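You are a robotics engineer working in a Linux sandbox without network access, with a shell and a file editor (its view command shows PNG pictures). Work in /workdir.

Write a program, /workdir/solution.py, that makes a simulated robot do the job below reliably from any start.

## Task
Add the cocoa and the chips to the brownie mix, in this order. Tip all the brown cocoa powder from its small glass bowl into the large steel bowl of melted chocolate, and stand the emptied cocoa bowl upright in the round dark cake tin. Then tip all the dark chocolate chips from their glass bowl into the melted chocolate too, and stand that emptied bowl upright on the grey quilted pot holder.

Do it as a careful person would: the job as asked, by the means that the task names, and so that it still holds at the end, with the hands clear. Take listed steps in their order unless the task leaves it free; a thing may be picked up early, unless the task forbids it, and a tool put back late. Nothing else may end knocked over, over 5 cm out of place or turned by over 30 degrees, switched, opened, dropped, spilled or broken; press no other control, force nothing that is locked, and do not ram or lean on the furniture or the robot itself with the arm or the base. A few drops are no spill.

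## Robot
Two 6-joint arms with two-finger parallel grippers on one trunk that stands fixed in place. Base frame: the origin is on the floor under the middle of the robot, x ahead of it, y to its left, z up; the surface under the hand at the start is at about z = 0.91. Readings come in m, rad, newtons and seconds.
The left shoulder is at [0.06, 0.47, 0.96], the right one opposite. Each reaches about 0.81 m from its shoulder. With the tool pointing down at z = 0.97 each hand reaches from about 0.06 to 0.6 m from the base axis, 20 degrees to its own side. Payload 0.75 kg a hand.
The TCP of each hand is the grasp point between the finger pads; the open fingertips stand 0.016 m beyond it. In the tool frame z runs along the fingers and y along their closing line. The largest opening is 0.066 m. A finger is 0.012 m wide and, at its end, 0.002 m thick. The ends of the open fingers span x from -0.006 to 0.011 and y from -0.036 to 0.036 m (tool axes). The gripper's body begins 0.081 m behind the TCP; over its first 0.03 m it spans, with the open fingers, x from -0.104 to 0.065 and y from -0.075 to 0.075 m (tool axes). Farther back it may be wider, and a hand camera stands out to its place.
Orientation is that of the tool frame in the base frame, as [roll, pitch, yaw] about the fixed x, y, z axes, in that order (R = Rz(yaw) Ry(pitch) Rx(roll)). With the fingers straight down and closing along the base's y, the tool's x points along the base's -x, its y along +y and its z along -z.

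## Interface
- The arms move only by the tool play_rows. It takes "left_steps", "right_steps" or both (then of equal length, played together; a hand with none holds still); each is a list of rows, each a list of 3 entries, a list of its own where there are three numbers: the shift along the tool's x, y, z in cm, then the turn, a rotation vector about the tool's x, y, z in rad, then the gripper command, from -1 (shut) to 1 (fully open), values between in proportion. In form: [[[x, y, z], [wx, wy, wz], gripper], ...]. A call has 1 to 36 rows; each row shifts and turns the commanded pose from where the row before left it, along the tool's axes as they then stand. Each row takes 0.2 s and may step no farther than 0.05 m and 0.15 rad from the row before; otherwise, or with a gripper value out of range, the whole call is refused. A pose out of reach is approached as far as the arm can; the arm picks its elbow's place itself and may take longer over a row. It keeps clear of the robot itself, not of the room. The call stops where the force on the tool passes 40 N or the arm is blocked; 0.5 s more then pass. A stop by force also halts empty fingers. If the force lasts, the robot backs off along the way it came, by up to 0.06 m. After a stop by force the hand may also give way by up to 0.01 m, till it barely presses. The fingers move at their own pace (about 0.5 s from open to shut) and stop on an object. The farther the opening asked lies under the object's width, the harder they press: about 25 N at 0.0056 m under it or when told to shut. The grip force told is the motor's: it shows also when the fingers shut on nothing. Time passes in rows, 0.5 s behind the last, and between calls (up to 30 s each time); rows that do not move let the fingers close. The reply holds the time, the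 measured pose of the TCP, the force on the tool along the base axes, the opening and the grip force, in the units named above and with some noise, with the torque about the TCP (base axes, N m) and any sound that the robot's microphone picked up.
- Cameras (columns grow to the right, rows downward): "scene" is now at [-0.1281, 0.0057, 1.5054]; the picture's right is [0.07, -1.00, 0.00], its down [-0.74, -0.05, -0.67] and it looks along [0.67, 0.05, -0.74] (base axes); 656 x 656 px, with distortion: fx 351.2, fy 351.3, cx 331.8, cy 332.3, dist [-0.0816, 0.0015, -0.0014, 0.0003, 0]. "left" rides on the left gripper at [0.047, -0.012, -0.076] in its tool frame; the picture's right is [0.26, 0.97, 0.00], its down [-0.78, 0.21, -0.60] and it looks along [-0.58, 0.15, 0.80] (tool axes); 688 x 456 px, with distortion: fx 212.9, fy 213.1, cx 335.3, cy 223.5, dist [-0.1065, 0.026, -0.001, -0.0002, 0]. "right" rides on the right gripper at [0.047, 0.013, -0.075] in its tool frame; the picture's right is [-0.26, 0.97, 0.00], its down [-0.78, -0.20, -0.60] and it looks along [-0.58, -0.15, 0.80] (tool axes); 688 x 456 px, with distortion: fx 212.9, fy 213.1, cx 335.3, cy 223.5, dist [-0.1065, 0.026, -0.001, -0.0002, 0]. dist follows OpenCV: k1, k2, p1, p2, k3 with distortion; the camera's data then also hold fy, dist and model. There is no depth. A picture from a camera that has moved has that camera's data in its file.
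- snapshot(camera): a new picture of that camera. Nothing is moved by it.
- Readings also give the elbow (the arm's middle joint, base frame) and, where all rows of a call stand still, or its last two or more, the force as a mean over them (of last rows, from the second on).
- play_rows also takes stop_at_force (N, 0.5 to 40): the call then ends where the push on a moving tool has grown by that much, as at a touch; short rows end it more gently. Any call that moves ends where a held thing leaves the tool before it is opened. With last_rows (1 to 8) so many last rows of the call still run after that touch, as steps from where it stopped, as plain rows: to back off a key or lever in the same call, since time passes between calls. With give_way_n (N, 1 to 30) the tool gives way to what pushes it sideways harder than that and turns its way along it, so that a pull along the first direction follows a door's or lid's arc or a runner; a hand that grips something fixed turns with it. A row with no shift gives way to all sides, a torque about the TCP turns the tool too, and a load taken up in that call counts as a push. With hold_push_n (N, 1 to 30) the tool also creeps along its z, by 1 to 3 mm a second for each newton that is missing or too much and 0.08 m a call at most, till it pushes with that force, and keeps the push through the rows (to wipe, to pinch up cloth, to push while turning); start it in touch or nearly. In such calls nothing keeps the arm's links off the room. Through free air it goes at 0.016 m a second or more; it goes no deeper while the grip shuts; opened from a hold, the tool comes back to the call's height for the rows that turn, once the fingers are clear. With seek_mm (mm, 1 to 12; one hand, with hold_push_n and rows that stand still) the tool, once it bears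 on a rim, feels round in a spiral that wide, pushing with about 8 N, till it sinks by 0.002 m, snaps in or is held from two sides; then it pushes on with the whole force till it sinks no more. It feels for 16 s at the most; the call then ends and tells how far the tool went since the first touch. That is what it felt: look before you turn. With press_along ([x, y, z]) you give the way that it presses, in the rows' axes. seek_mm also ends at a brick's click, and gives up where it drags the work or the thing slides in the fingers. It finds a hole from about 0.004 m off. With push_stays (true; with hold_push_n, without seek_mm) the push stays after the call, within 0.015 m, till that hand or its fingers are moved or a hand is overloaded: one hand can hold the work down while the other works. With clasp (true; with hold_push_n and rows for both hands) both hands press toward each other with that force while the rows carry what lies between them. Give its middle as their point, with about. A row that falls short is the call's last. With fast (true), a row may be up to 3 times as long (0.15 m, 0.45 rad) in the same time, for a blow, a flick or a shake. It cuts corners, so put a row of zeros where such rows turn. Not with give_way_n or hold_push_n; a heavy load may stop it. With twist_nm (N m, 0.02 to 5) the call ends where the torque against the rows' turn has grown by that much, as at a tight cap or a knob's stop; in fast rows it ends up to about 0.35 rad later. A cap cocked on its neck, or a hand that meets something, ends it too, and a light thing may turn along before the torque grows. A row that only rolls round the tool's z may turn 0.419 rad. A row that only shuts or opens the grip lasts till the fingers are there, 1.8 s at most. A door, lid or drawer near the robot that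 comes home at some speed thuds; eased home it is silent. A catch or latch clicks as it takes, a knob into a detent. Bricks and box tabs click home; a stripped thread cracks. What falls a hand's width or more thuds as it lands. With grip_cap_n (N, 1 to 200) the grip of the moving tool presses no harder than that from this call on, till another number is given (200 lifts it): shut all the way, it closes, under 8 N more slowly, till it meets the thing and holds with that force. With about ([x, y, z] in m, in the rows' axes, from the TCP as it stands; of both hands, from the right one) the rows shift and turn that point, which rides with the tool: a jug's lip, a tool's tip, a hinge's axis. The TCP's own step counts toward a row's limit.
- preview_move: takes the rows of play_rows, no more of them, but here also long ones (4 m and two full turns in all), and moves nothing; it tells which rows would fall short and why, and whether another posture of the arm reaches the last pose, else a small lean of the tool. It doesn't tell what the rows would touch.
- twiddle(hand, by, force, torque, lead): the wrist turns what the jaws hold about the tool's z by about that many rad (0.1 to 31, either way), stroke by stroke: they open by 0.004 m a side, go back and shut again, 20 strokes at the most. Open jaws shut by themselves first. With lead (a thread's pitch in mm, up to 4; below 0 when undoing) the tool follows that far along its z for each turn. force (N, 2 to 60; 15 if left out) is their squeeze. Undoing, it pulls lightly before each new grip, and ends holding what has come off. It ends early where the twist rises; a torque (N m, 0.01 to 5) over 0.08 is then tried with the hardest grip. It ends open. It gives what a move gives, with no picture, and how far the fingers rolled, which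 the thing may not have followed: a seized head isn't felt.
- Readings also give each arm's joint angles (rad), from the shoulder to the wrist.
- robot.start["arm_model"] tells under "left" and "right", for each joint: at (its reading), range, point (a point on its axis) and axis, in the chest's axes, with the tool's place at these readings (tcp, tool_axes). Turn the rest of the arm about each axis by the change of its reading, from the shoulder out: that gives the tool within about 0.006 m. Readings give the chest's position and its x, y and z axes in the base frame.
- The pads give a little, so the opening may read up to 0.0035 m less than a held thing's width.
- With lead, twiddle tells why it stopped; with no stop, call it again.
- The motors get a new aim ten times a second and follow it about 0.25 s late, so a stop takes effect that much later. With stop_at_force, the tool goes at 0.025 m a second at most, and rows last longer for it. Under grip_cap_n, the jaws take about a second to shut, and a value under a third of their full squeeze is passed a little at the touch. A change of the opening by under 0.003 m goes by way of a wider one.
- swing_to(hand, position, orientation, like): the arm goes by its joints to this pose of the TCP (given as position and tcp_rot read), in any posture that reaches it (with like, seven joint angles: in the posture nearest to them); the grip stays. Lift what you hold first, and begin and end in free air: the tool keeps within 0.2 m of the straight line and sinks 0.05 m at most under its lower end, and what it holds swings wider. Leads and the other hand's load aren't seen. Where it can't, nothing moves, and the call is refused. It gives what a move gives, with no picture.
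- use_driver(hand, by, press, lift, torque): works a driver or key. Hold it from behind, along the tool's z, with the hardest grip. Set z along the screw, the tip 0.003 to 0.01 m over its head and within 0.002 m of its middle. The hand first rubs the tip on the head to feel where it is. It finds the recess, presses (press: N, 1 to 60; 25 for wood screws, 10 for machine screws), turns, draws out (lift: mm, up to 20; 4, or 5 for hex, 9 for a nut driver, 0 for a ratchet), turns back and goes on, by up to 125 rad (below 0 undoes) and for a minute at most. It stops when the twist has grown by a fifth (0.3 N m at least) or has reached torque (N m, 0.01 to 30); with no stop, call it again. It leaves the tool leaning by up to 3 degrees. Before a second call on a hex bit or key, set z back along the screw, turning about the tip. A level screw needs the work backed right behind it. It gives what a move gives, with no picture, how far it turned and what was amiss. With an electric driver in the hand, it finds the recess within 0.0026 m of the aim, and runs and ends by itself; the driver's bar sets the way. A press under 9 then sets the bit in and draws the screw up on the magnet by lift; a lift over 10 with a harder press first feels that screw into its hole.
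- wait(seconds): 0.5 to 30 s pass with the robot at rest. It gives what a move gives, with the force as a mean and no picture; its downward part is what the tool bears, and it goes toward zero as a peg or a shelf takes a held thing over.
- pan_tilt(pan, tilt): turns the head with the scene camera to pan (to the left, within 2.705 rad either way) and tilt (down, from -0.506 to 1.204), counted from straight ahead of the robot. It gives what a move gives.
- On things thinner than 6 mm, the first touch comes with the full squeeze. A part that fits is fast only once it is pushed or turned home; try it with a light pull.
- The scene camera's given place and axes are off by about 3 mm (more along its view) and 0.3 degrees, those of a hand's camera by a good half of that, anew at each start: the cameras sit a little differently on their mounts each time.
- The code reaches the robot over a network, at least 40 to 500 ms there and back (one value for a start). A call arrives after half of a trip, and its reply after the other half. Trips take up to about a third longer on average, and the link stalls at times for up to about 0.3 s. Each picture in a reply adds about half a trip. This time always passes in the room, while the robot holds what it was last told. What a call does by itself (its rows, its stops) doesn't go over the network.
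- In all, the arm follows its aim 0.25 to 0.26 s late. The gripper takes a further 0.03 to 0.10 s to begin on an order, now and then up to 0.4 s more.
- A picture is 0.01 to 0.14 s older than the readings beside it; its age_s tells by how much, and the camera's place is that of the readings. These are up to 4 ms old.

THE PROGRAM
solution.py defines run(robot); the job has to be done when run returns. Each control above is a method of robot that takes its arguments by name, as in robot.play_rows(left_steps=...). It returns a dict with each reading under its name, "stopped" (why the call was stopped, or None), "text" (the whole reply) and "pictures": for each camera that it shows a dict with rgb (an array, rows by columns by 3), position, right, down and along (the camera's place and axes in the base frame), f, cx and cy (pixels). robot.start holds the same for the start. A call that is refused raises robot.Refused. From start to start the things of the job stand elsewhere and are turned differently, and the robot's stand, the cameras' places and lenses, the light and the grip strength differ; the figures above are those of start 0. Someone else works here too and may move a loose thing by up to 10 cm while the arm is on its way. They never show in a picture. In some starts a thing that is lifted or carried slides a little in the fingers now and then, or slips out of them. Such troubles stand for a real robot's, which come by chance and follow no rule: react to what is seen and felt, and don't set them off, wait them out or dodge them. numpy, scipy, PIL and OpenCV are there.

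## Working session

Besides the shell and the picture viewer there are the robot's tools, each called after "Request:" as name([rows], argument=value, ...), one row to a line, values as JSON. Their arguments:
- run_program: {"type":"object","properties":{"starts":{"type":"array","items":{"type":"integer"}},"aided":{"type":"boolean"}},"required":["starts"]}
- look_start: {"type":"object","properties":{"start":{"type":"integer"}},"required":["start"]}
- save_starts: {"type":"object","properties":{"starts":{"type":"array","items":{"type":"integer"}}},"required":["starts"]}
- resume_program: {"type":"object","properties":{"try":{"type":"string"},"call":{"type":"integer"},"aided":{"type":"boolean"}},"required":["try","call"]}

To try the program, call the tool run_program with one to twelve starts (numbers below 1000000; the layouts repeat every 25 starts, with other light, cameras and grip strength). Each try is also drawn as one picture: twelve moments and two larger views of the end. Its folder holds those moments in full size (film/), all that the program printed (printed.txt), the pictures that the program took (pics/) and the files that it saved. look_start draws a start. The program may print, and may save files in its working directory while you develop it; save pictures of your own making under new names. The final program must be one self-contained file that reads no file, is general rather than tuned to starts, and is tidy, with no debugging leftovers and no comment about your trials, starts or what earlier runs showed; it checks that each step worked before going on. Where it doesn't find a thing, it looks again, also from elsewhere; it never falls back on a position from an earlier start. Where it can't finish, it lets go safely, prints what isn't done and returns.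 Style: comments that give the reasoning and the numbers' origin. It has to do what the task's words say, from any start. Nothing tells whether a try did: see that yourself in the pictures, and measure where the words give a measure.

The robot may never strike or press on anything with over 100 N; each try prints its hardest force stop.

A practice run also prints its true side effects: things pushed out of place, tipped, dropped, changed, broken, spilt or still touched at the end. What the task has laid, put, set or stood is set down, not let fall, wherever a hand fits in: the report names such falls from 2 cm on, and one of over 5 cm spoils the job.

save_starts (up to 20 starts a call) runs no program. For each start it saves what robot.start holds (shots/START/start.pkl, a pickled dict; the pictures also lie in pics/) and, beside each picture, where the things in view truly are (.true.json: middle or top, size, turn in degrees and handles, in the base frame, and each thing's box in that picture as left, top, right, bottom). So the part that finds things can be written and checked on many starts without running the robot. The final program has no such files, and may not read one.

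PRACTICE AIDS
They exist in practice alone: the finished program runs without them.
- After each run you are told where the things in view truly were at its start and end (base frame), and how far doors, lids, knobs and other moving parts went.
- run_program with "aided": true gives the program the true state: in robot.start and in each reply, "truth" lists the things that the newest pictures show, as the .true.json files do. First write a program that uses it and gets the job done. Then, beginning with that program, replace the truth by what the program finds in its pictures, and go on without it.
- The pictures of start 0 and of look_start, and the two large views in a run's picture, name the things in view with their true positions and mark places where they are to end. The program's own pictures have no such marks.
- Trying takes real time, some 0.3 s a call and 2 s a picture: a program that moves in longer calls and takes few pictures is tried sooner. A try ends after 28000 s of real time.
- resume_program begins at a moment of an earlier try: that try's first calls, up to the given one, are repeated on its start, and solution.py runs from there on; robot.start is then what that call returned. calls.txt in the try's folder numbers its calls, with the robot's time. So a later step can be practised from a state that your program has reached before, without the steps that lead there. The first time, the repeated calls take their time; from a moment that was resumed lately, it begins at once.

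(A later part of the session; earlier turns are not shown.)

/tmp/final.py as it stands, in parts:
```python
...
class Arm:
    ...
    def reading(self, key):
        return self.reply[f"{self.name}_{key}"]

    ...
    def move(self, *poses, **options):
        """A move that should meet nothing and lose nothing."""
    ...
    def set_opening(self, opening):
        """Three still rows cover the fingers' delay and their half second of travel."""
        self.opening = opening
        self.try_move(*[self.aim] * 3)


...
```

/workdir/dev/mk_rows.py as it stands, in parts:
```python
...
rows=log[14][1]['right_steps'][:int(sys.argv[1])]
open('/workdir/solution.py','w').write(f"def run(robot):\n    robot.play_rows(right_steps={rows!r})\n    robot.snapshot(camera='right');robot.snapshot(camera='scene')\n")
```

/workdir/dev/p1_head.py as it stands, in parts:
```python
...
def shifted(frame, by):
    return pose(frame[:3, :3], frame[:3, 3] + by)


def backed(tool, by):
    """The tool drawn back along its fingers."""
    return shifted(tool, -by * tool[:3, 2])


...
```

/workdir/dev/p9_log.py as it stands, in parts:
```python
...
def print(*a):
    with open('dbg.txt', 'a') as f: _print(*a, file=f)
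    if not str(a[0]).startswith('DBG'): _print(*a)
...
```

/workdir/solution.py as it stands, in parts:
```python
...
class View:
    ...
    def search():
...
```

View /workdir/view/f1.png

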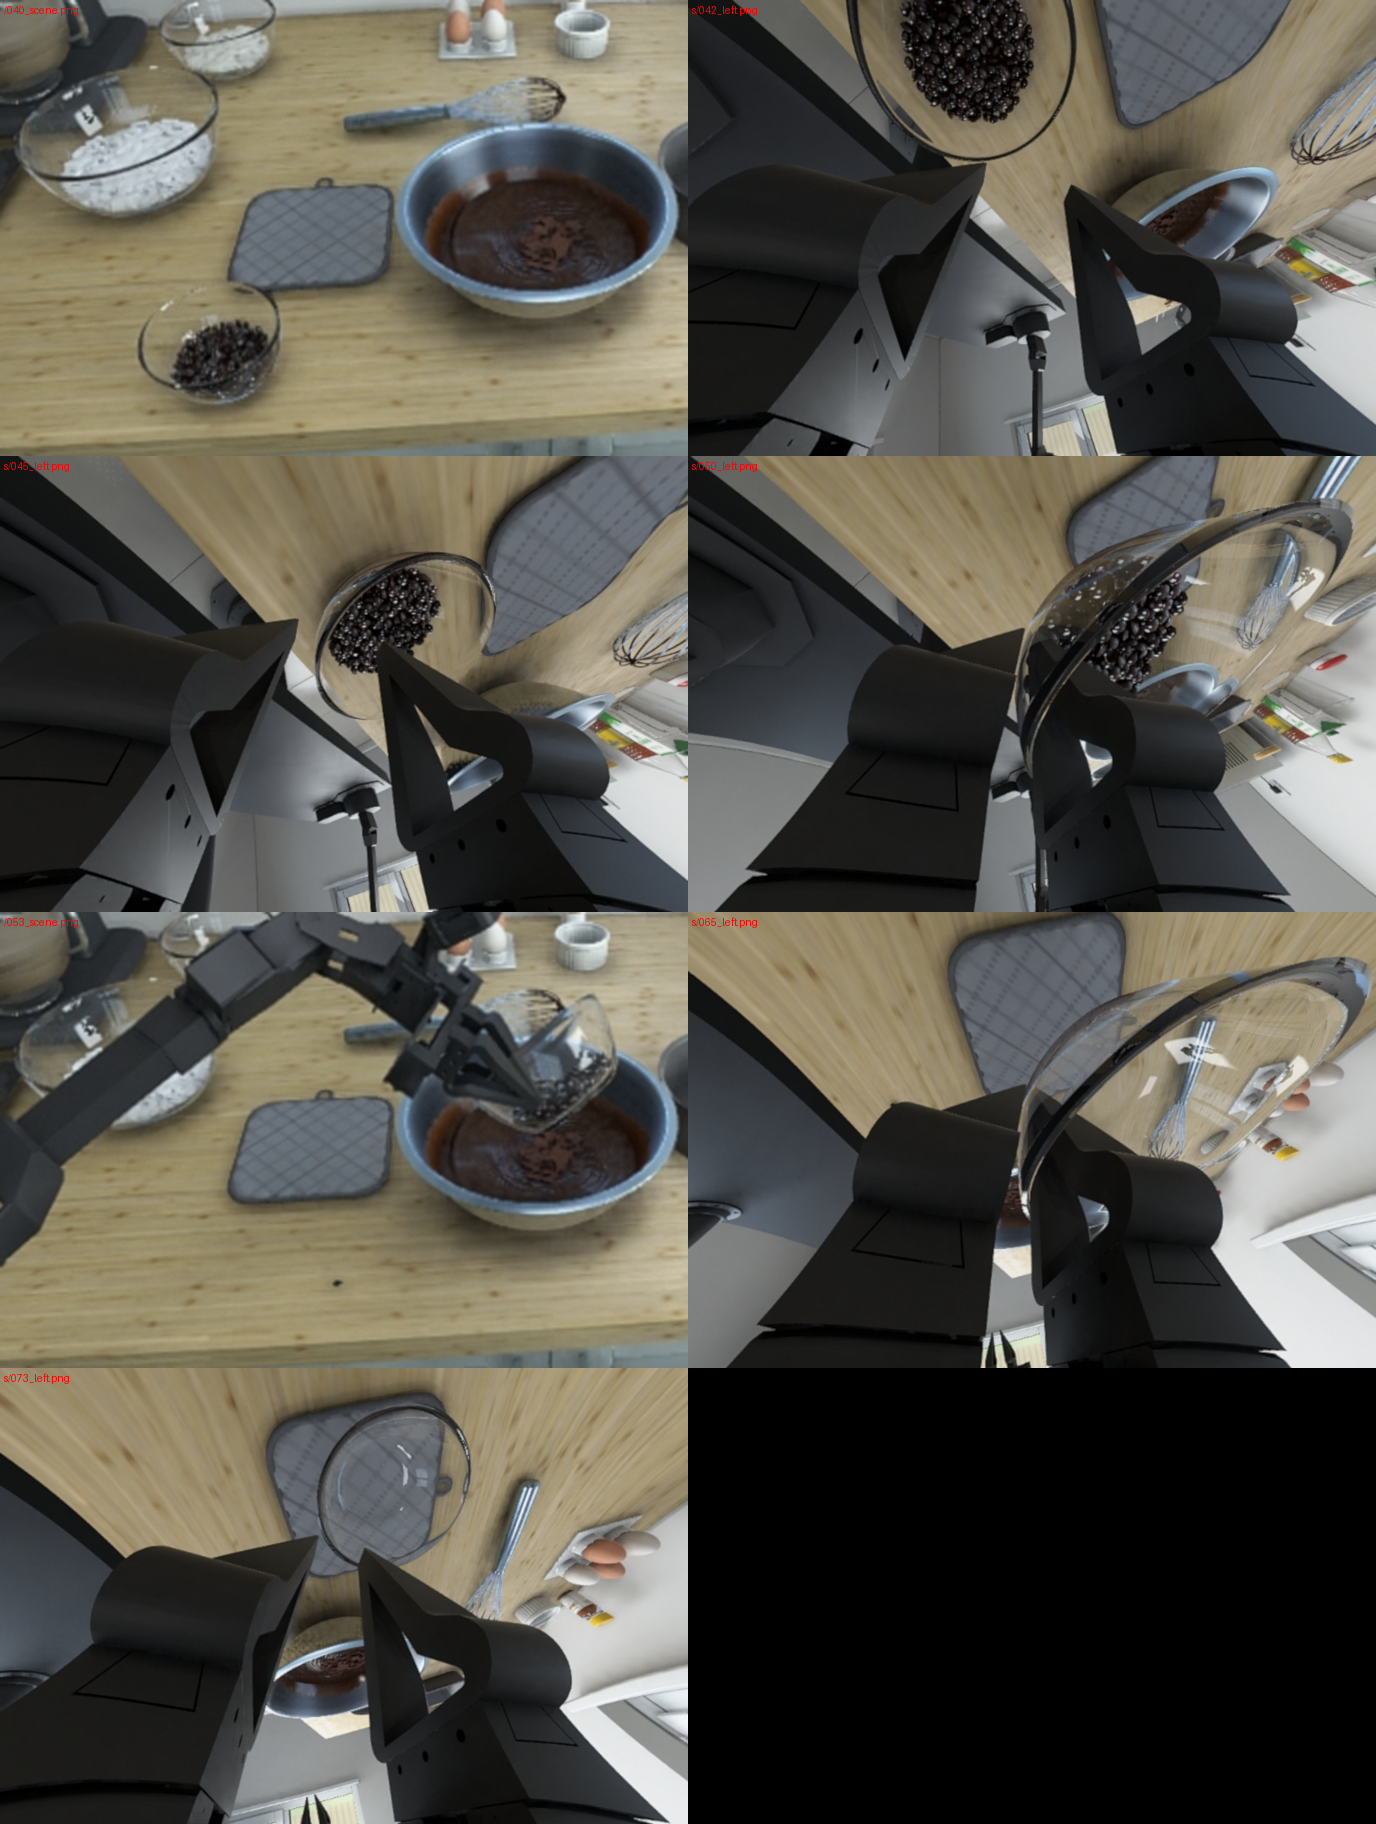

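View /workdir/view/f2.png

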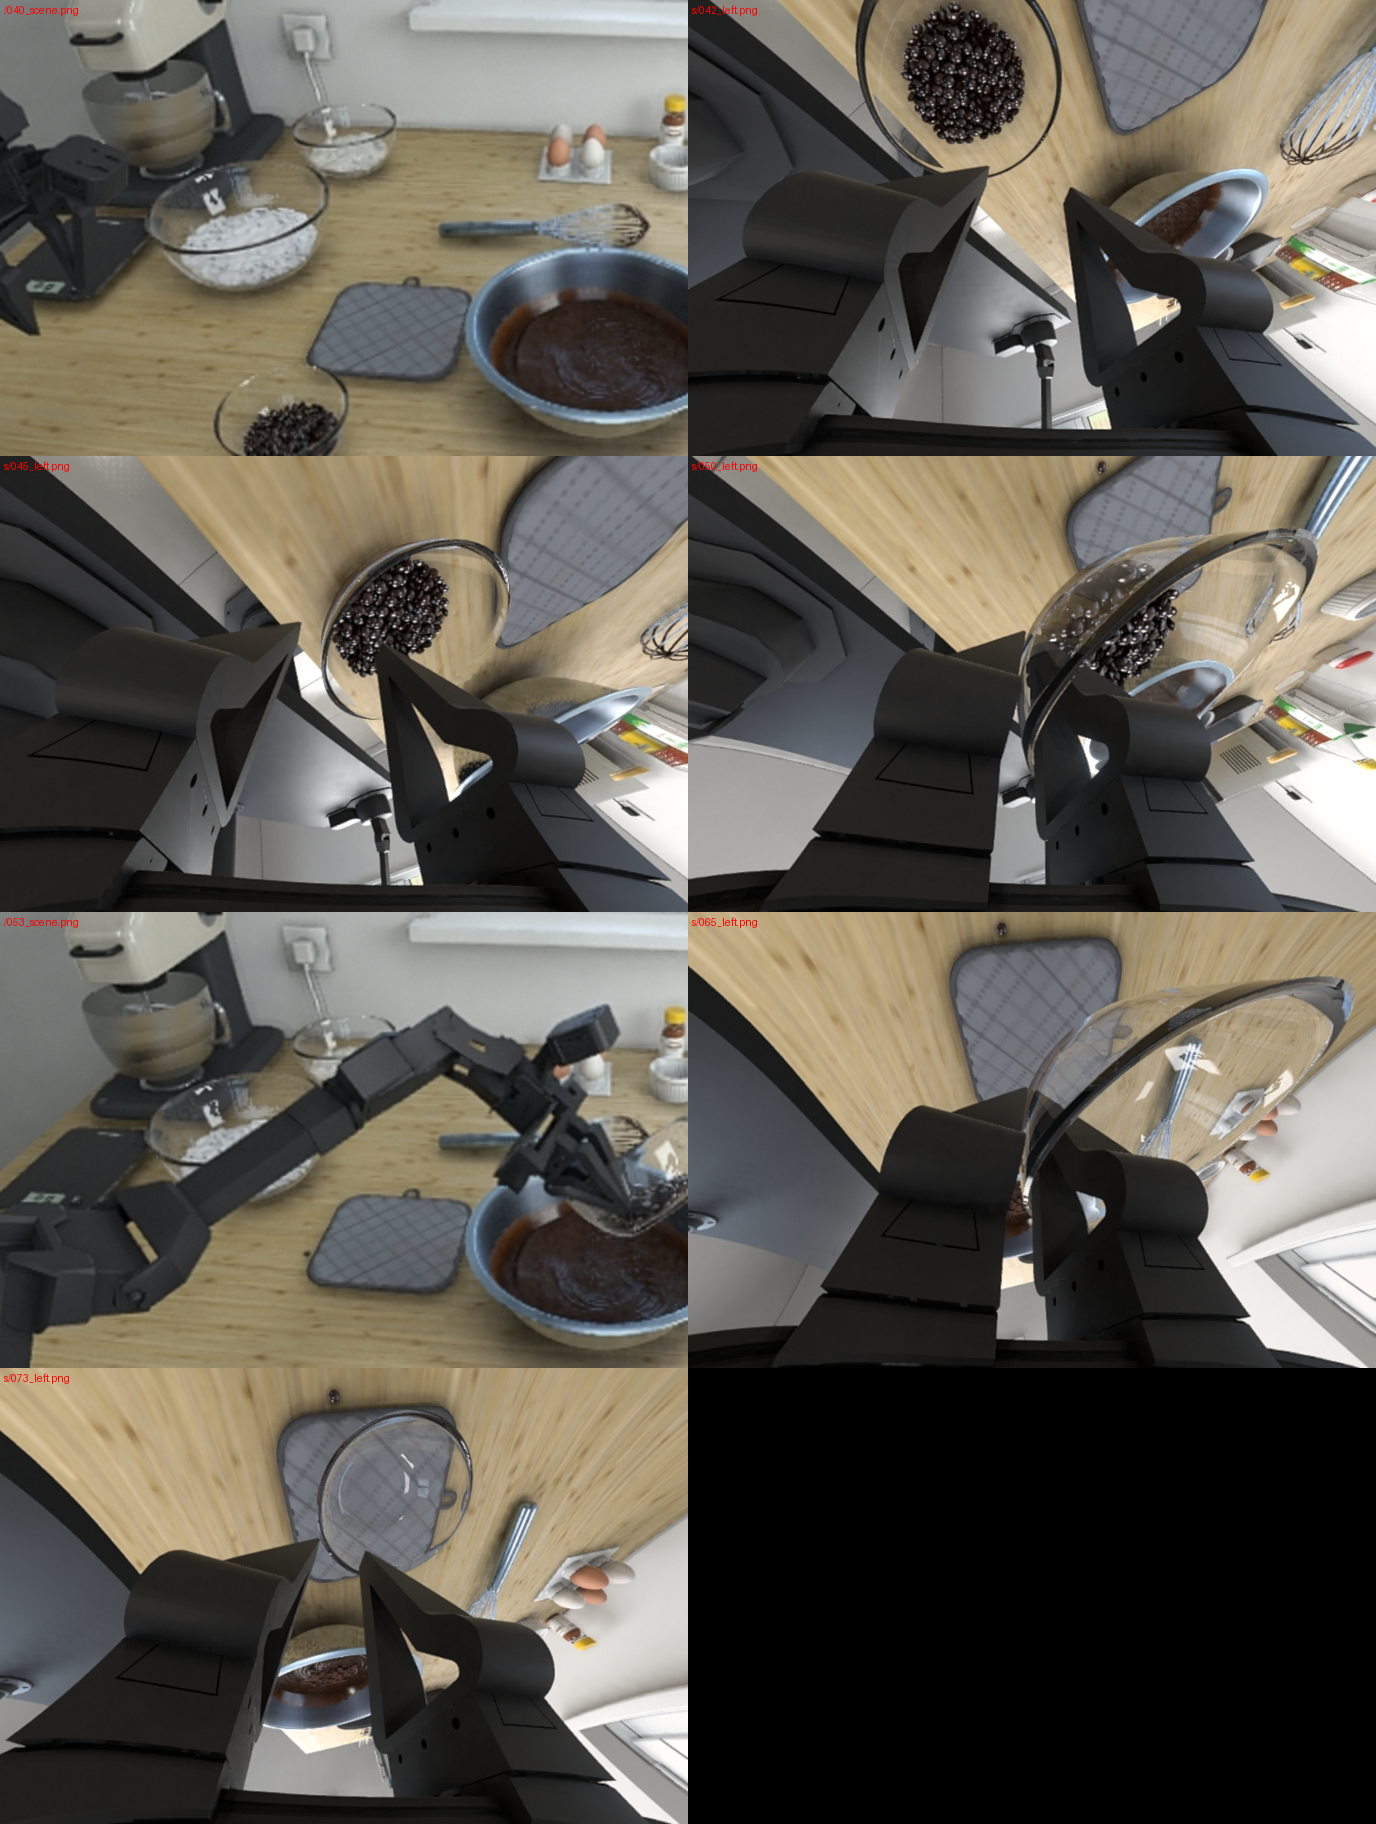

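```bash
cd /workdir; cat > dev/stray.py <<'E'
import sys,glob,json,re,cv2,numpy as np
sys.path.insert(0,'/tmp'); import final as F
from PIL import Image
crops=[];per={}
for d in sorted(x for a in sys.argv[1:] for x in glob.glob(a)):
    fs=sorted(glob.glob(d+'/pics/*_scene.png'))
    if len(fs)<4: continue
    j0,j1=[json.load(open(f[:-4]+'.json')) for f in (fs[0],fs[-1])]
    if np.abs(np.subtract(j0['along'],j1['along'])).max()>.005: continue
    a,b=[np.array(Image.open(f).convert('RGB')) for f in (fs[0],fs[-1])]
    la,lb=[cv2.GaussianBlur(np.log(x[...,1].astype(np.float32)+8),(0,0),.6) for x in (a,b)]
    df=la-lb; df-=cv2.medianBlur(np.clip(df*60+128,0,255).astype(np.uint8),15).astype(np.float32)/60-128/60
    n,lab,st,ce=cv2.connectedComponentsWithStats((df>.3).astype(np.uint8))
    k=0
    for i in range(1,n):
        x,y=ce[i].round().astype(int)
        if not(2<=st[i,4]<=40 and 12<x<644 and 130<y<644 and max(st[i,2:4])<9): continue
        ring=np.abs((la-lb)[y-7:y+8,x-7:x+8]-np.median(la-lb)); ring=np.r_[ring[0],ring[-1],ring[:,0],ring[:,-1]]
        if np.percentile(ring,75)>.15: continue
        k+=1
        c=np.hstack([cv2.resize(z[y-12:y+12,x-12:x+12],(96,96),interpolation=cv2.INTER_CUBIC) for z in (a,b)])
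        cv2.putText(c,d[5:].replace('_start',':'),(2,10),0,.4,(255,0,0)); crops.append(c)
    dep=re.search(r'PINCH_DEPTH = ([^#\n]*)',open(d+'/solution.py').read())
    per.setdefault((d[5:8],dep and dep.group(1).strip()),[]).append(k)
for k,v in per.items(): print(k,v)
crops=crops[:64]
while len(crops)%8 or not crops: crops.append(np.zeros((96,192,3),np.uint8))
Image.fromarray(np.vstack([np.hstack(crops[i:i+8]) for i in range(0,len(crops),8)])).save('view/stray.png')
E
python dev/stray.py 'runs/0*'
```

```text
('002', None) [4]
('003', None) [6]
('006', '0.008') [10, 14, 8, 22]
('007', '0.008') [14, 15, 4, 7, 10, 10, 17, 5, 12, 27, 15, 12]
('016', '0.008') [6, 9, 7, 7, 9, 10, 9, 14, 7, 8, 10]
('018', '0.008') [26, 19, 9, 20, 7, 15, 9]
('019', '0.013') [12, 12, 9, 3, 12, 21, 12, 18, 12, 6, 52, 12]
('021', '0.013') [1, 6, 4, 1, 5, 1]
('022', '0.013') [12, 9, 8, 3]
('027', None) [8, 13, 14, 14, 11, 15, 13, 4]
('028', None) [7, 5, 11, 8, 5, 11, 19, 7, 10, 9, 12, 7]
('029', '{COCOA: 0.017, CHIPS: 0.024}') [13, 5, 8, 11, 8, 6, 5, 6, 15]
('030', '{COCOA: 0.017, CHIPS: 0.024}') [10, 9, 5, 12, 17]
('031', '{COCOA: 0.017, CHIPS: 0.024}') [4]
('032', '{COCOA: 0.017, CHIPS: 0.024}') [4, 4, 14, 6, 9, 7, 9, 7, 13, 8]
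('033', '{COCOA: 0.017, CHIPS: 0.024}') [9, 7, 8, 3, 9, 16, 6, 7, 7, 10, 7, 6]
```

View /workdir/view/stray.png

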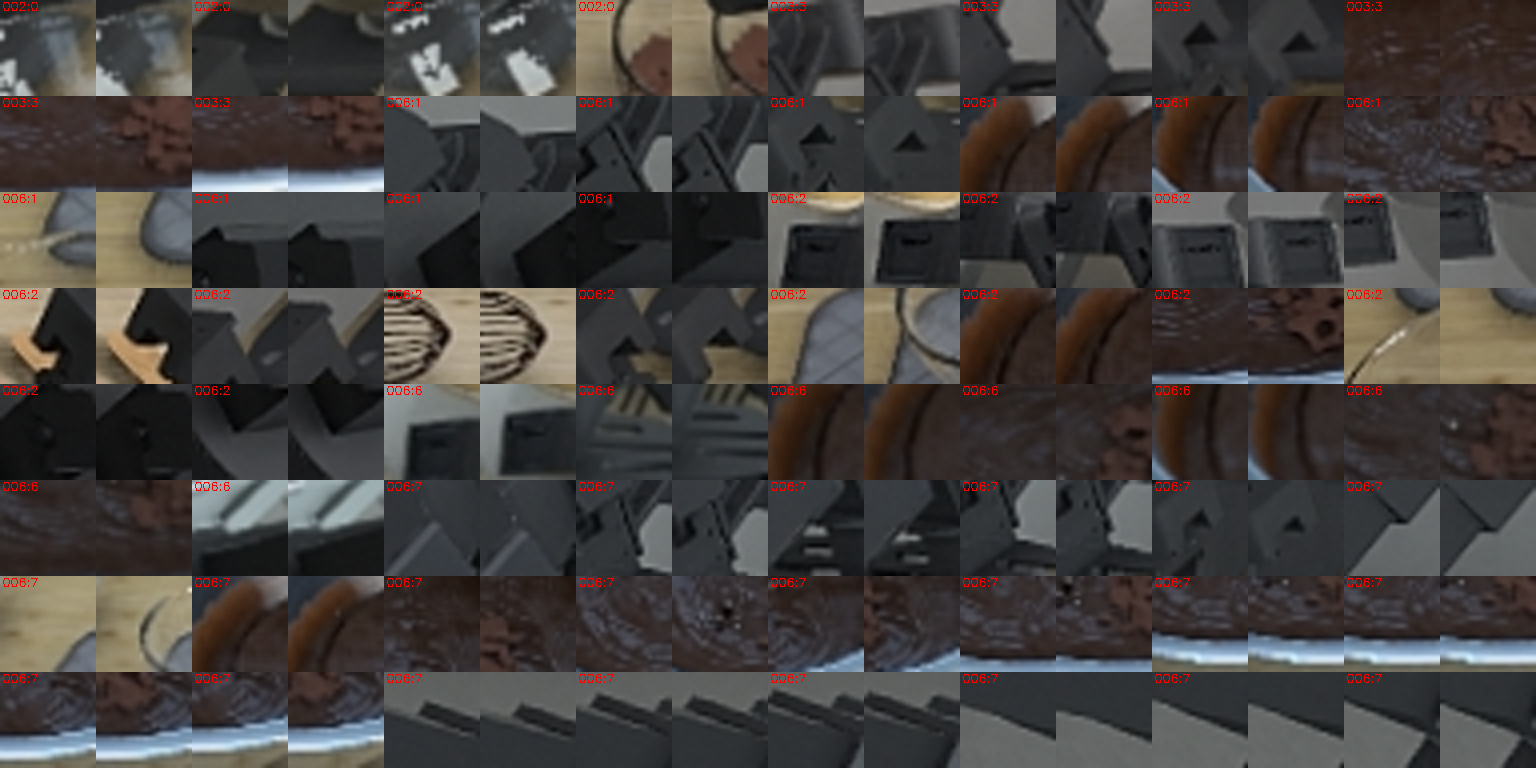

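```bash
cd /workdir; python - <<'E'
s=open('dev/stray.py').read()
s=s.replace("        k+=1\n","        w=b[y-5:y+6,x-5:x+6].astype(int); w=np.r_[w[0],w[-1],w[:,0],w[:,-1]]\n        if ((w[:,0]-w[:,2]>15)&(w[:,1]>85)).mean()<.6 or b[y,x,1]>.7*np.median(w[:,1]) or df[y,x]<.45: continue\n        k+=1\n").replace("if np.percentile(ring,75)>.15: continue","")
open('dev/stray.py','w').write(s)
E
python dev/stray.py 'runs/0*'
```

```text
('002', None) [3]
('003', None) [2]
('006', '0.008') [1, 1, 0, 1]
('007', '0.008') [0, 2, 0, 0, 0, 0, 0, 1, 0, 2, 1, 0]
('016', '0.008') [1, 0, 5, 0, 2, 2, 3, 2, 1, 2, 2]
('018', '0.008') [0, 0, 2, 2, 0, 0, 0]
('019', '0.013') [1, 1, 2, 2, 0, 2, 0, 2, 0, 1, 2, 0]
('021', '0.013') [3, 2, 2, 0, 1, 1]
('022', '0.013') [0, 2, 2, 2]
('027', None) [1, 1, 1, 1, 2, 2, 1, 3]
('028', None) [0, 1, 2, 0, 1, 0, 0, 2, 2, 0, 1, 2]
('029', '{COCOA: 0.017, CHIPS: 0.024}') [0, 0, 0, 0, 0, 2, 0, 1, 0]
('030', '{COCOA: 0.017, CHIPS: 0.024}') [1, 1, 1, 0, 1]
('031', '{COCOA: 0.017, CHIPS: 0.024}') [1]
('032', '{COCOA: 0.017, CHIPS: 0.024}') [1, 1, 1, 0, 1, 0, 0, 3, 0, 2]
('033', '{COCOA: 0.017, CHIPS: 0.024}') [1, 0, 1, 2, 0, 2, 3, 3, 4, 2, 1, 0]
```

View /workdir/view/stray.png

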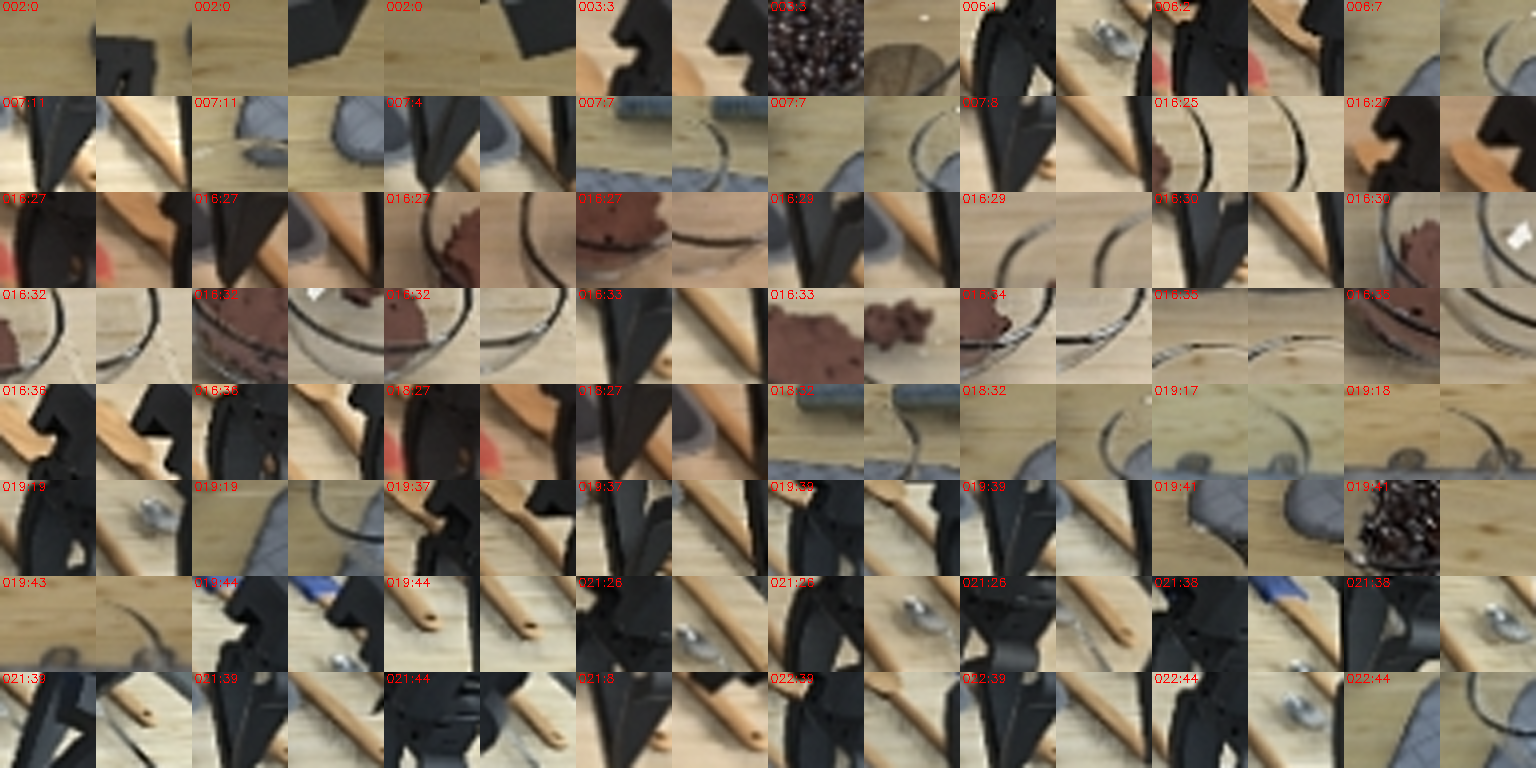

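```bash
cd /workdir; python dev/stray.py 'runs/02[7-9]*' 'runs/03*' >/dev/null
```

```text
(no output)
```

View /workdir/view/stray.png

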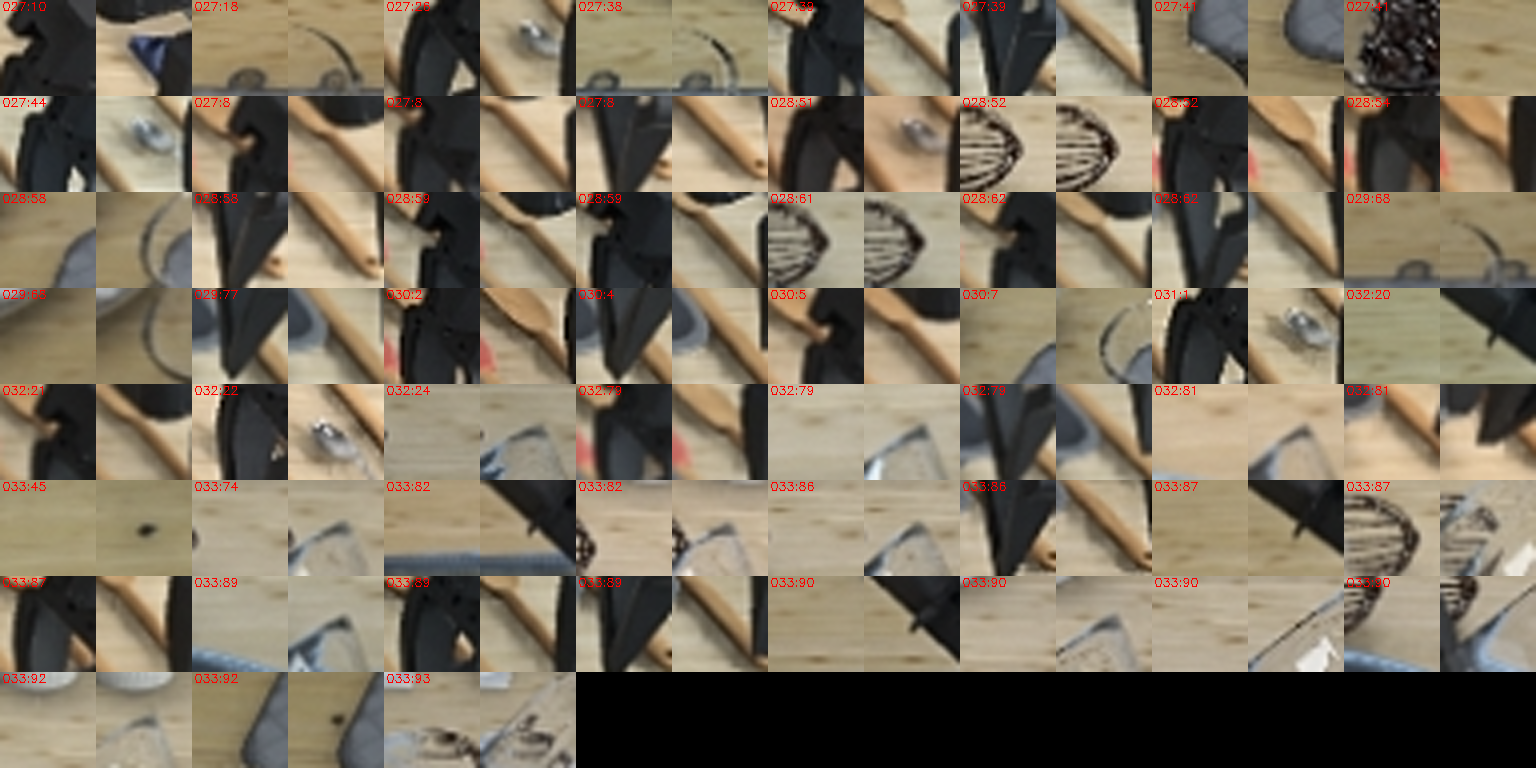

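```bash
cd /workdir; sed -n 29,41p runs/033_start45/calls.txt; sed -n 29,41p runs/033_start92/calls.txt; cat > solution.py <<'E'
def run(robot):
    robot.snapshot(camera="left"); robot.snapshot(camera="scene")
    r = robot.play_rows(left_steps=[[[0, 0, 0], [0, 0, 0], -1]] * 3)
    print(r["left_width"], r["left_position"])
    robot.snapshot(camera="left"); robot.snapshot(camera="scene")
E
```

```text
29 60.3 s play_rows
30 63.1 s play_rows
31 63.3 s snapshot
32 67.0 s play_rows
33 67.1 s snapshot
34 70.1 s play_rows
35 70.2 s snapshot
36 78.0 s play_rows
37 79.5 s play_rows
38 81.9 s play_rows
39 82.0 s snapshot
40 87.8 s play_rows
41 87.9 s snapshot
29 66.9 s play_rows
30 70.0 s play_rows
31 70.2 s snapshot
32 73.9 s play_rows
33 74.2 s snapshot
34 77.4 s play_rows
35 77.7 s snapshot
36 86.1 s play_rows
37 87.9 s play_rows
38 90.5 s play_rows
39 90.8 s snapshot
40 97.5 s play_rows
41 97.8 s snapshot
```

Request:
resume_program(try="033_start45", call=36)

```text
start 45: the program ran to its end; ended at 80 s after 5 calls; force stops 0; side effects: chips bowl is still touched; picture: runs/034_start45/film.png
truly, at the start (base frame, m): small glass bowl of cocoa middle [0.343, -0.363, 0.938], turned -36.0 degrees; large steel mixing bowl middle [0.49, -0.05, 0.963], turned -90.0 degrees; cake tin top [0.58, -0.31, 0.914], turned -90.0 degrees; glass bowl of chocolate chips middle [0.362, 0.285, 0.943], turned 11.0 degrees; pot holder middle [0.58, 0.22, 0.916], turned -90.0 degrees; cake tin middle [0.58, -0.31, 0.947], turned -90.0 degrees; kitchen scale tare button middle [0.594, 0.695, 0.929], slid to -0.0 (shut 0.0, open 0.002); top left bench unit drawer middle [0.517, 0.565, 0.779], slid to 0.0 (shut 0.0, open 0.475)
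truly, at the end (base frame, m): small glass bowl of cocoa middle [0.602, -0.309, 0.942], turned -67.0 degrees; large steel mixing bowl middle [0.49, -0.05, 0.963], turned -90.0 degrees; cake tin top [0.58, -0.31, 0.914], turned -90.0 degrees; glass bowl of chocolate chips middle [0.363, 0.287, 0.944], turned 17.0 degrees; pot holder middle [0.58, 0.22, 0.916], turned -90.0 degrees; top left bench unit drawer middle [0.517, 0.565, 0.779], slid to 0.0 (shut 0.0, open 0.475); cake tin middle [0.58, -0.31, 0.947], turned -90.0 degrees; large glass bowl of sugar middle [0.705, 0.47, 0.963], turned -90.0 degrees; second left bench unit drawer middle [0.517, 0.565, 0.635], slid to 0.0 (shut 0.0, open 0.475)
truly, parts that move: kitchen scale tare button slides from 0 (shut) to 2 (open) mm: -0 at the start, -0 to -0 on the way, -0 at the end; top left bench unit drawer slides from 0 (shut) to 475 (open) mm: 0 at the start, 0 to 0 on the way, 0 at the end; top right bench unit drawer slides from 0 (shut) to 475 (open) mm: 0 at the start, 0 to 0 on the way, 0 at the end; second left bench unit drawer slides from 0 (shut) to 475 (open) mm: 0 at the start, 0 to 0 on the way, 0 at the end
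0.0061 [0.3248, 0.3335, 0.9407]
```

Request:
resume_program(try="033_start92", call=36)

```text
start 92: the program ran to its end; ended at 90 s after 5 calls; force stops 0; side effects: chips bowl is still touched; picture: runs/035_start92/film.png
truly, at the start (base frame, m): small glass bowl of cocoa middle [0.346, -0.233, 0.938], turned 3.0 degrees; large steel mixing bowl middle [0.49, 0.0, 0.963], turned -90.0 degrees; cake tin top [0.58, -0.26, 0.914], turned -90.0 degrees; glass bowl of chocolate chips middle [0.358, 0.327, 0.943], turned -41.0 degrees; pot holder middle [0.58, 0.27, 0.916], turned -90.0 degrees; cake tin middle [0.58, -0.26, 0.947], turned -90.0 degrees
truly, at the end (base frame, m): small glass bowl of cocoa middle [0.601, -0.247, 0.942], turned -22.0 degrees; large steel mixing bowl middle [0.49, 0.0, 0.963], turned -90.0 degrees; cake tin top [0.58, -0.26, 0.914], turned -90.0 degrees; glass bowl of chocolate chips middle [0.36, 0.326, 0.943], turned -40.0 degrees; pot holder middle [0.58, 0.27, 0.916], turned -90.0 degrees; top left bench unit drawer middle [0.517, 0.615, 0.779], slid to 0.0 (shut 0.0, open 0.475); large glass bowl of sugar middle [0.705, 0.52, 0.963], turned -90.0 degrees; cake tin middle [0.58, -0.26, 0.947], turned -90.0 degrees; second left bench unit drawer middle [0.517, 0.615, 0.635], slid to 0.0 (shut 0.0, open 0.475)
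truly, parts that move: top right bench unit drawer slides from 0 (shut) to 475 (open) mm: 0 at the start, 0 to 0 on the way, 0 at the end; right bench cupboard door turns from 0 (shut) to 108 (open) degrees: 0 at the start, 0 to 0 on the way, 0 at the end; top left bench unit drawer slides from 0 (shut) to 475 (open) mm: 0 at the start, 0 to 0 on the way, 0 at the end; second left bench unit drawer slides from 0 (shut) to 475 (open) mm: 0 at the start, 0 to 0 on the way, 0 at the end
0.0057 [0.3203, 0.3697, 0.9437]
```

```bash
cd /workdir; cp dev/final_v1.txt solution.py; python - <<'E'
from PIL import Image,ImageDraw
import glob,pickle,numpy as np
M=Image.new('RGB',(1800,900))
for i,d in enumerate(('034_start45','035_start92')):
    L=sorted(glob.glob(f'runs/{d}/pics/*_left.png'))[-2:]; S=sorted(glob.glob(f'runs/{d}/pics/*_scene.png'))[-1]
    for j,f in enumerate(L): M.paste(Image.open(f).crop((270,80,550,290)).resize((600,450),Image.LANCZOS),(600*j,450*i))
    M.paste(Image.open(S).crop((60,220,340,430)).resize((600,450),Image.LANCZOS),(1200,450*i))
M.save('view/a.png')
for d in sorted(glob.glob('runs/019_*')+glob.glob('runs/02[789]_*')):
    log=pickle.load(open(d+'/log.pkl','rb')); out=[]
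    for h in ('right','left'):
        prev=1
        for k,(n,kw,r) in enumerate(log):
            if h+'_steps' in kw:
                g=kw[h+'_steps'][-1][2]
                if g==-1 and prev!=-1: out.append(f"{h[0]} z{r[h+'_position'][2]*1e3-910:.0f} w{r[h+'_width']*1e3:.1f}>{log[k+1][2][h+'_width']*1e3:.1f}")
                prev=g
    print(d[5:],*out)
E
```

```text
019_start17 r z44 w3.0>3.0 l z50 w3.7>3.7
019_start18 r z37 w3.2>2.9 l z44 w4.2>4.1
019_start19 r z35 w3.1>3.5 l z46 w3.6>3.6
019_start37 r z40 w3.3>3.3 l z48 w3.5>3.4
019_start38 r z43 w3.1>3.0 l z51 w3.6>0.0
019_start39 r z35 w2.9>0.0 r z36 w3.0>3.0 l z51 w4.0>3.2 l z73 w0.0>22.0 l z67 w2.8>2.8
019_start40 r z41 w3.1>3.1 l z52 w3.8>3.8
019_start41 r z40 w3.2>3.2 l z40 w4.0>4.0
019_start42 r z43 w3.0>3.0 l z51 w3.7>3.7
019_start43 r z41 w3.1>3.2 l z46 w4.1>3.8
019_start44 r z38 w3.1>3.3 l z48 w4.4>0.2
019_start57 r z38 w3.2>3.2 l z50 w3.8>3.8
027_start10 r z28 w4.3>2.8 l z37 w6.5>5.8
027_start18 r z38 w3.3>3.0 l z32 w4.4>4.0
027_start26 r z32 w3.1>3.1 l z38 w5.5>3.8
027_start38 r z33 w2.9>2.9 l z38 w4.7>3.6
027_start39 r z30 w3.4>3.1 l z32 w7.8>5.8
027_start41 r z30 w4.8>3.5 l z44 w5.4>3.8
027_start44 r z33 w3.1>3.1 l z31 w6.4>5.0
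027_start8 r z31 w4.4>4.4 l z35 w4.6>4.3
028_start50 r z32 w4.3>4.3 l z33 w5.9>5.0
028_start51 r z29 w3.8>3.9 l z34 w5.8>4.5
028_start52 r z35 w3.3>3.3 l z28 w8.3>22.4 l z38 w5.2>3.7
028_start53 r z32 w6.1>5.5 l z44 w5.6>0.3 l z33 w5.0>4.3
028_start54 r z32 w4.2>4.1 l z34 w6.0>5.1
028_start55 r z38 w3.0>3.0 l z39 w5.2>3.6
028_start56 r z32 w3.9>2.8 l z34 w5.4>5.1
028_start58 r z34 w3.8>3.8 l z34 w5.1>4.7
028_start59 r z32 w5.5>5.5 l z37 w5.7>4.5
028_start60 r z28 w3.9>4.3 l z42 w5.3>3.6
028_start61 r z31 w4.9>4.9 l z36 w6.3>5.0
028_start62 r z30 w5.2>5.2 l z30 w5.3>4.9
029_start63 r z29 w5.0>4.5 l z34 w5.4>4.6
029_start64 r z27 w5.0>4.5 l z39 w5.5>4.7
029_start65 r z33 w3.4>3.4 l z40 w3.9>3.6
029_start66 r z31 w4.4>4.3 l z32 w4.0>4.0
029_start67 r z39 w3.0>3.0 l z31 w6.5>5.6
029_start68 r z36 w3.3>3.2 l z28 w5.6>4.2
029_start69 r z32 w3.0>3.0 l z33 w5.1>4.1
029_start77 r z34 w3.0>3.0 l z35 w5.5>4.7
029_start78 r z35 w3.2>3.4 l z31 w6.1>5.2
```

View /workdir/view/a.png

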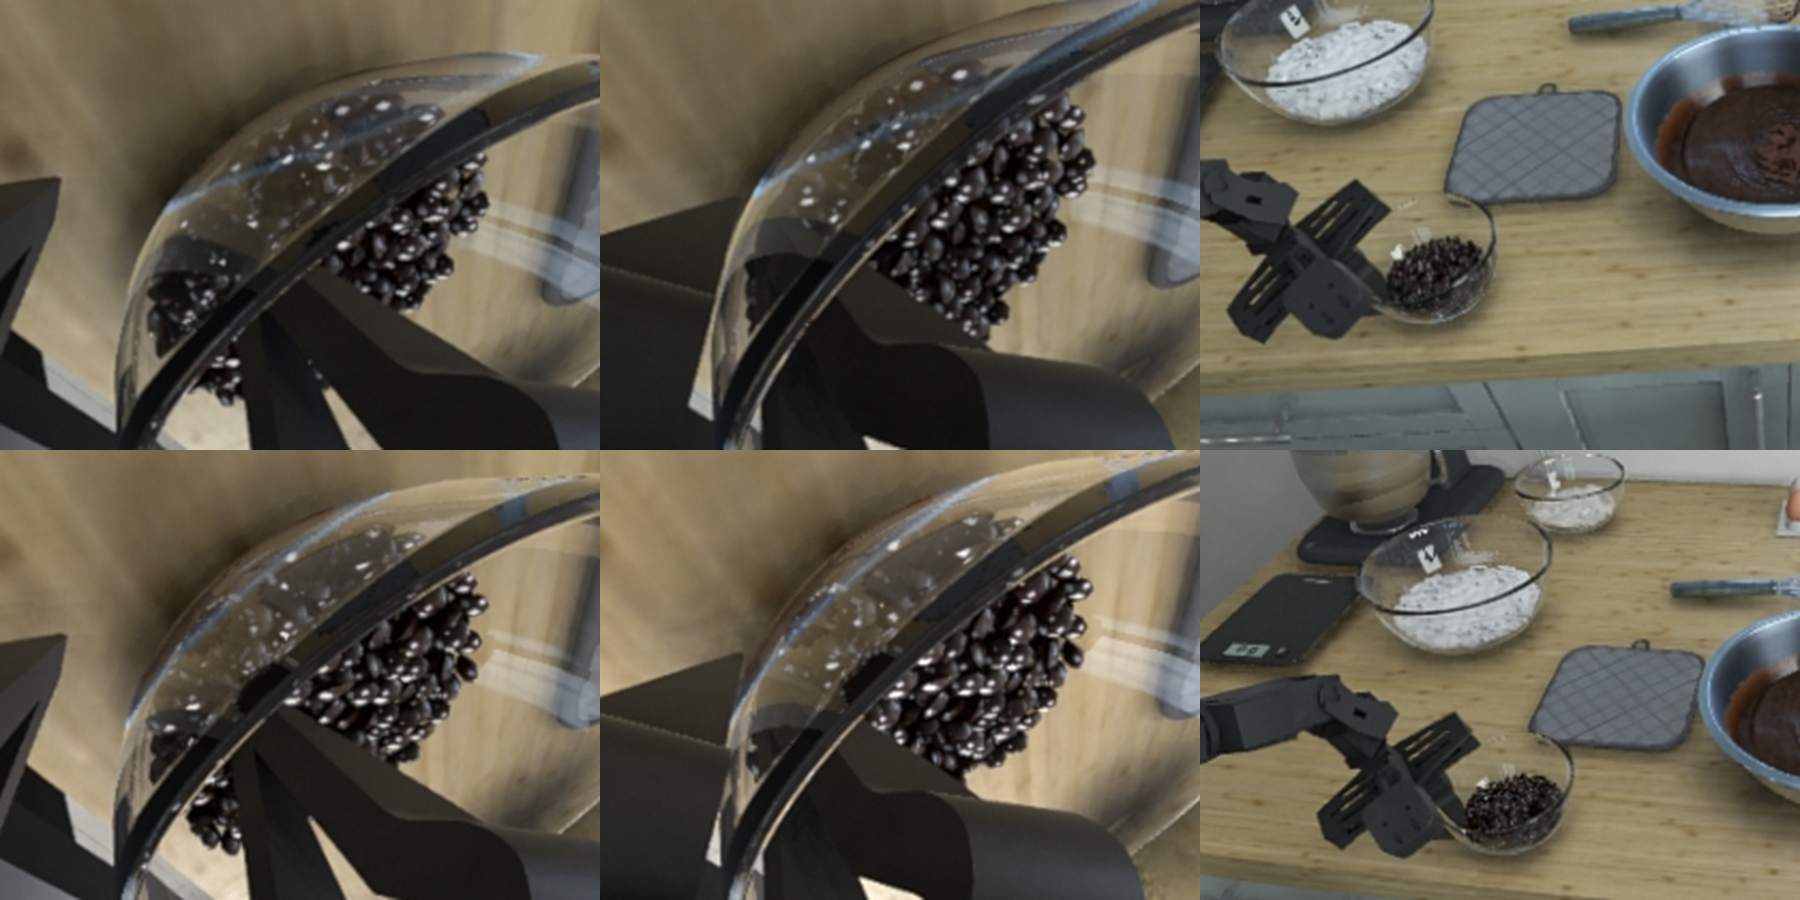

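```bash
cd /workdir; cat > dev/r_lift.txt <<'E'
def run(robot):
    arm = object.__new__(Arm)
    arm.robot, arm.name, arm.reply, arm.pace, arm.opening = robot, "left", robot.start, 1.0, 0.04
    arm.aim = arm.tool
    if BACK:
        a = arm.aim
        arm.move(backed(a, 0.02), backed(a, BACK), step=0.012)
    arm.set_opening(0)
    print(arm.reading("width"), arm.reading("position"))
    a = arm.aim
    arm.move(shifted(a, 0.024 * Z), shifted(a, 0.16 * Z + 0.07 * X), step=0.025)
    print(arm.reading("width"), arm.reading("position"))
    robot.snapshot(camera="left"); robot.snapshot(camera="scene")
E
(cat dev/final_v1.txt; echo "BACK=0"; cat dev/r_lift.txt) > solution.py
```

```text
(no output)
```

Request:
resume_program(try="033_start45", call=36)

```text
start 45: the program ran to its end; ended at 82 s after 4 calls; force stops 0; side effects: chips bowl is still touched; picture: runs/036_start45/film.png
truly, at the start (base frame, m): small glass bowl of cocoa middle [0.343, -0.363, 0.938], turned -36.0 degrees; large steel mixing bowl middle [0.49, -0.05, 0.963], turned -90.0 degrees; cake tin top [0.58, -0.31, 0.914], turned -90.0 degrees; glass bowl of chocolate chips middle [0.362, 0.285, 0.943], turned 11.0 degrees; pot holder middle [0.58, 0.22, 0.916], turned -90.0 degrees; cake tin middle [0.58, -0.31, 0.947], turned -90.0 degrees; kitchen scale tare button middle [0.594, 0.695, 0.929], slid to -0.0 (shut 0.0, open 0.002); top left bench unit drawer middle [0.517, 0.565, 0.779], slid to 0.0 (shut 0.0, open 0.475)
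truly, at the end (base frame, m): small glass bowl of cocoa middle [0.602, -0.309, 0.942], turned -67.0 degrees; large steel mixing bowl middle [0.49, -0.05, 0.963], turned -90.0 degrees; cake tin top [0.58, -0.31, 0.914], turned -90.0 degrees; glass bowl of chocolate chips middle [0.433, 0.291, 1.091], turned 20.0 degrees; pot holder middle [0.58, 0.22, 0.916], turned -90.0 degrees; large glass bowl of sugar middle [0.705, 0.47, 0.963], turned -90.0 degrees; cake tin middle [0.58, -0.31, 0.947], turned -90.0 degrees; top left bench unit drawer middle [0.517, 0.565, 0.779], slid to 0.0 (shut 0.0, open 0.475); kitchen scale tare button middle [0.594, 0.695, 0.929], slid to -0.0 (shut 0.0, open 0.002)
truly, parts that move: kitchen scale tare button slides from 0 (shut) to 2 (open) mm: -0 at the start, -0 to -0 on the way, -0 at the end; top left bench unit drawer slides from 0 (shut) to 475 (open) mm: 0 at the start, 0 to 0 on the way, 0 at the end; second left bench unit drawer slides from 0 (shut) to 475 (open) mm: 0 at the start, 0 to 0 on the way, 0 at the end
0.0055 [0.3257, 0.333, 0.9407]
0.0048 [0.3933, 0.3366, 1.0913]
```

Request:
resume_program(try="033_start92", call=36)

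```text
start 92: the program ran to its end; ended at 91 s after 4 calls; force stops 0; side effects: chips bowl is still touched; picture: runs/037_start92/film.png
truly, at the start (base frame, m): small glass bowl of cocoa middle [0.346, -0.233, 0.938], turned 3.0 degrees; large steel mixing bowl middle [0.49, 0.0, 0.963], turned -90.0 degrees; cake tin top [0.58, -0.26, 0.914], turned -90.0 degrees; glass bowl of chocolate chips middle [0.358, 0.327, 0.943], turned -41.0 degrees; pot holder middle [0.58, 0.27, 0.916], turned -90.0 degrees; cake tin middle [0.58, -0.26, 0.947], turned -90.0 degrees
truly, at the end (base frame, m): small glass bowl of cocoa middle [0.601, -0.247, 0.942], turned -22.0 degrees; large steel mixing bowl middle [0.49, 0.0, 0.963], turned -90.0 degrees; cake tin top [0.58, -0.26, 0.914], turned -90.0 degrees; glass bowl of chocolate chips middle [0.428, 0.326, 1.09], turned -40.0 degrees; pot holder middle [0.58, 0.27, 0.916], turned -90.0 degrees; large glass bowl of sugar middle [0.705, 0.52, 0.963], turned -90.0 degrees; cake tin middle [0.58, -0.26, 0.947], turned -90.0 degrees; top left bench unit drawer middle [0.517, 0.615, 0.779], slid to 0.0 (shut 0.0, open 0.475)
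truly, parts that move: top left bench unit drawer slides from 0 (shut) to 475 (open) mm: 0 at the start, 0 to 0 on the way, 0 at the end; second left bench unit drawer slides from 0 (shut) to 475 (open) mm: 0 at the start, 0 to 0 on the way, 0 at the end
0.006 [0.3203, 0.3697, 0.9437]
0.005 [0.3879, 0.371, 1.095]
```

```bash
cd /workdir; (cat dev/final_v1.txt; echo "BACK=0.004"; cat dev/r_lift.txt) > solution.py
```

```text
(no output)
```

Request:
resume_program(try="033_start45", call=36)

```text
start 45: the program ran to its end; ended at 84 s after 5 calls; force stops 0; side effects: chips bowl is still touched; picture: runs/038_start45/film.png
truly, at the start (base frame, m): small glass bowl of cocoa middle [0.343, -0.363, 0.938], turned -36.0 degrees; large steel mixing bowl middle [0.49, -0.05, 0.963], turned -90.0 degrees; cake tin top [0.58, -0.31, 0.914], turned -90.0 degrees; glass bowl of chocolate chips middle [0.362, 0.285, 0.943], turned 11.0 degrees; pot holder middle [0.58, 0.22, 0.916], turned -90.0 degrees; cake tin middle [0.58, -0.31, 0.947], turned -90.0 degrees; kitchen scale tare button middle [0.594, 0.695, 0.929], slid to -0.0 (shut 0.0, open 0.002); top left bench unit drawer middle [0.517, 0.565, 0.779], slid to 0.0 (shut 0.0, open 0.475)
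truly, at the end (base frame, m): small glass bowl of cocoa middle [0.602, -0.309, 0.942], turned -67.0 degrees; large steel mixing bowl middle [0.49, -0.05, 0.963], turned -90.0 degrees; cake tin top [0.58, -0.31, 0.914], turned -90.0 degrees; glass bowl of chocolate chips middle [0.433, 0.291, 1.091], turned 17.0 degrees; pot holder middle [0.58, 0.22, 0.916], turned -90.0 degrees; large glass bowl of sugar middle [0.705, 0.47, 0.963], turned -90.0 degrees; cake tin middle [0.58, -0.31, 0.947], turned -90.0 degrees; top left bench unit drawer middle [0.517, 0.565, 0.779], slid to 0.0 (shut 0.0, open 0.475); kitchen scale tare button middle [0.594, 0.695, 0.929], slid to -0.0 (shut 0.0, open 0.002)
truly, parts that move: kitchen scale tare button slides from 0 (shut) to 2 (open) mm: -0 at the start, -0 to -0 on the way, -0 at the end; top left bench unit drawer slides from 0 (shut) to 475 (open) mm: 0 at the start, 0 to 0 on the way, 0 at the end; second left bench unit drawer slides from 0 (shut) to 475 (open) mm: 0 at the start, 0 to 0 on the way, 0 at the end
0.0041 [0.3245, 0.3342, 0.9452]
0.004 [0.3923, 0.3388, 1.0948]
```

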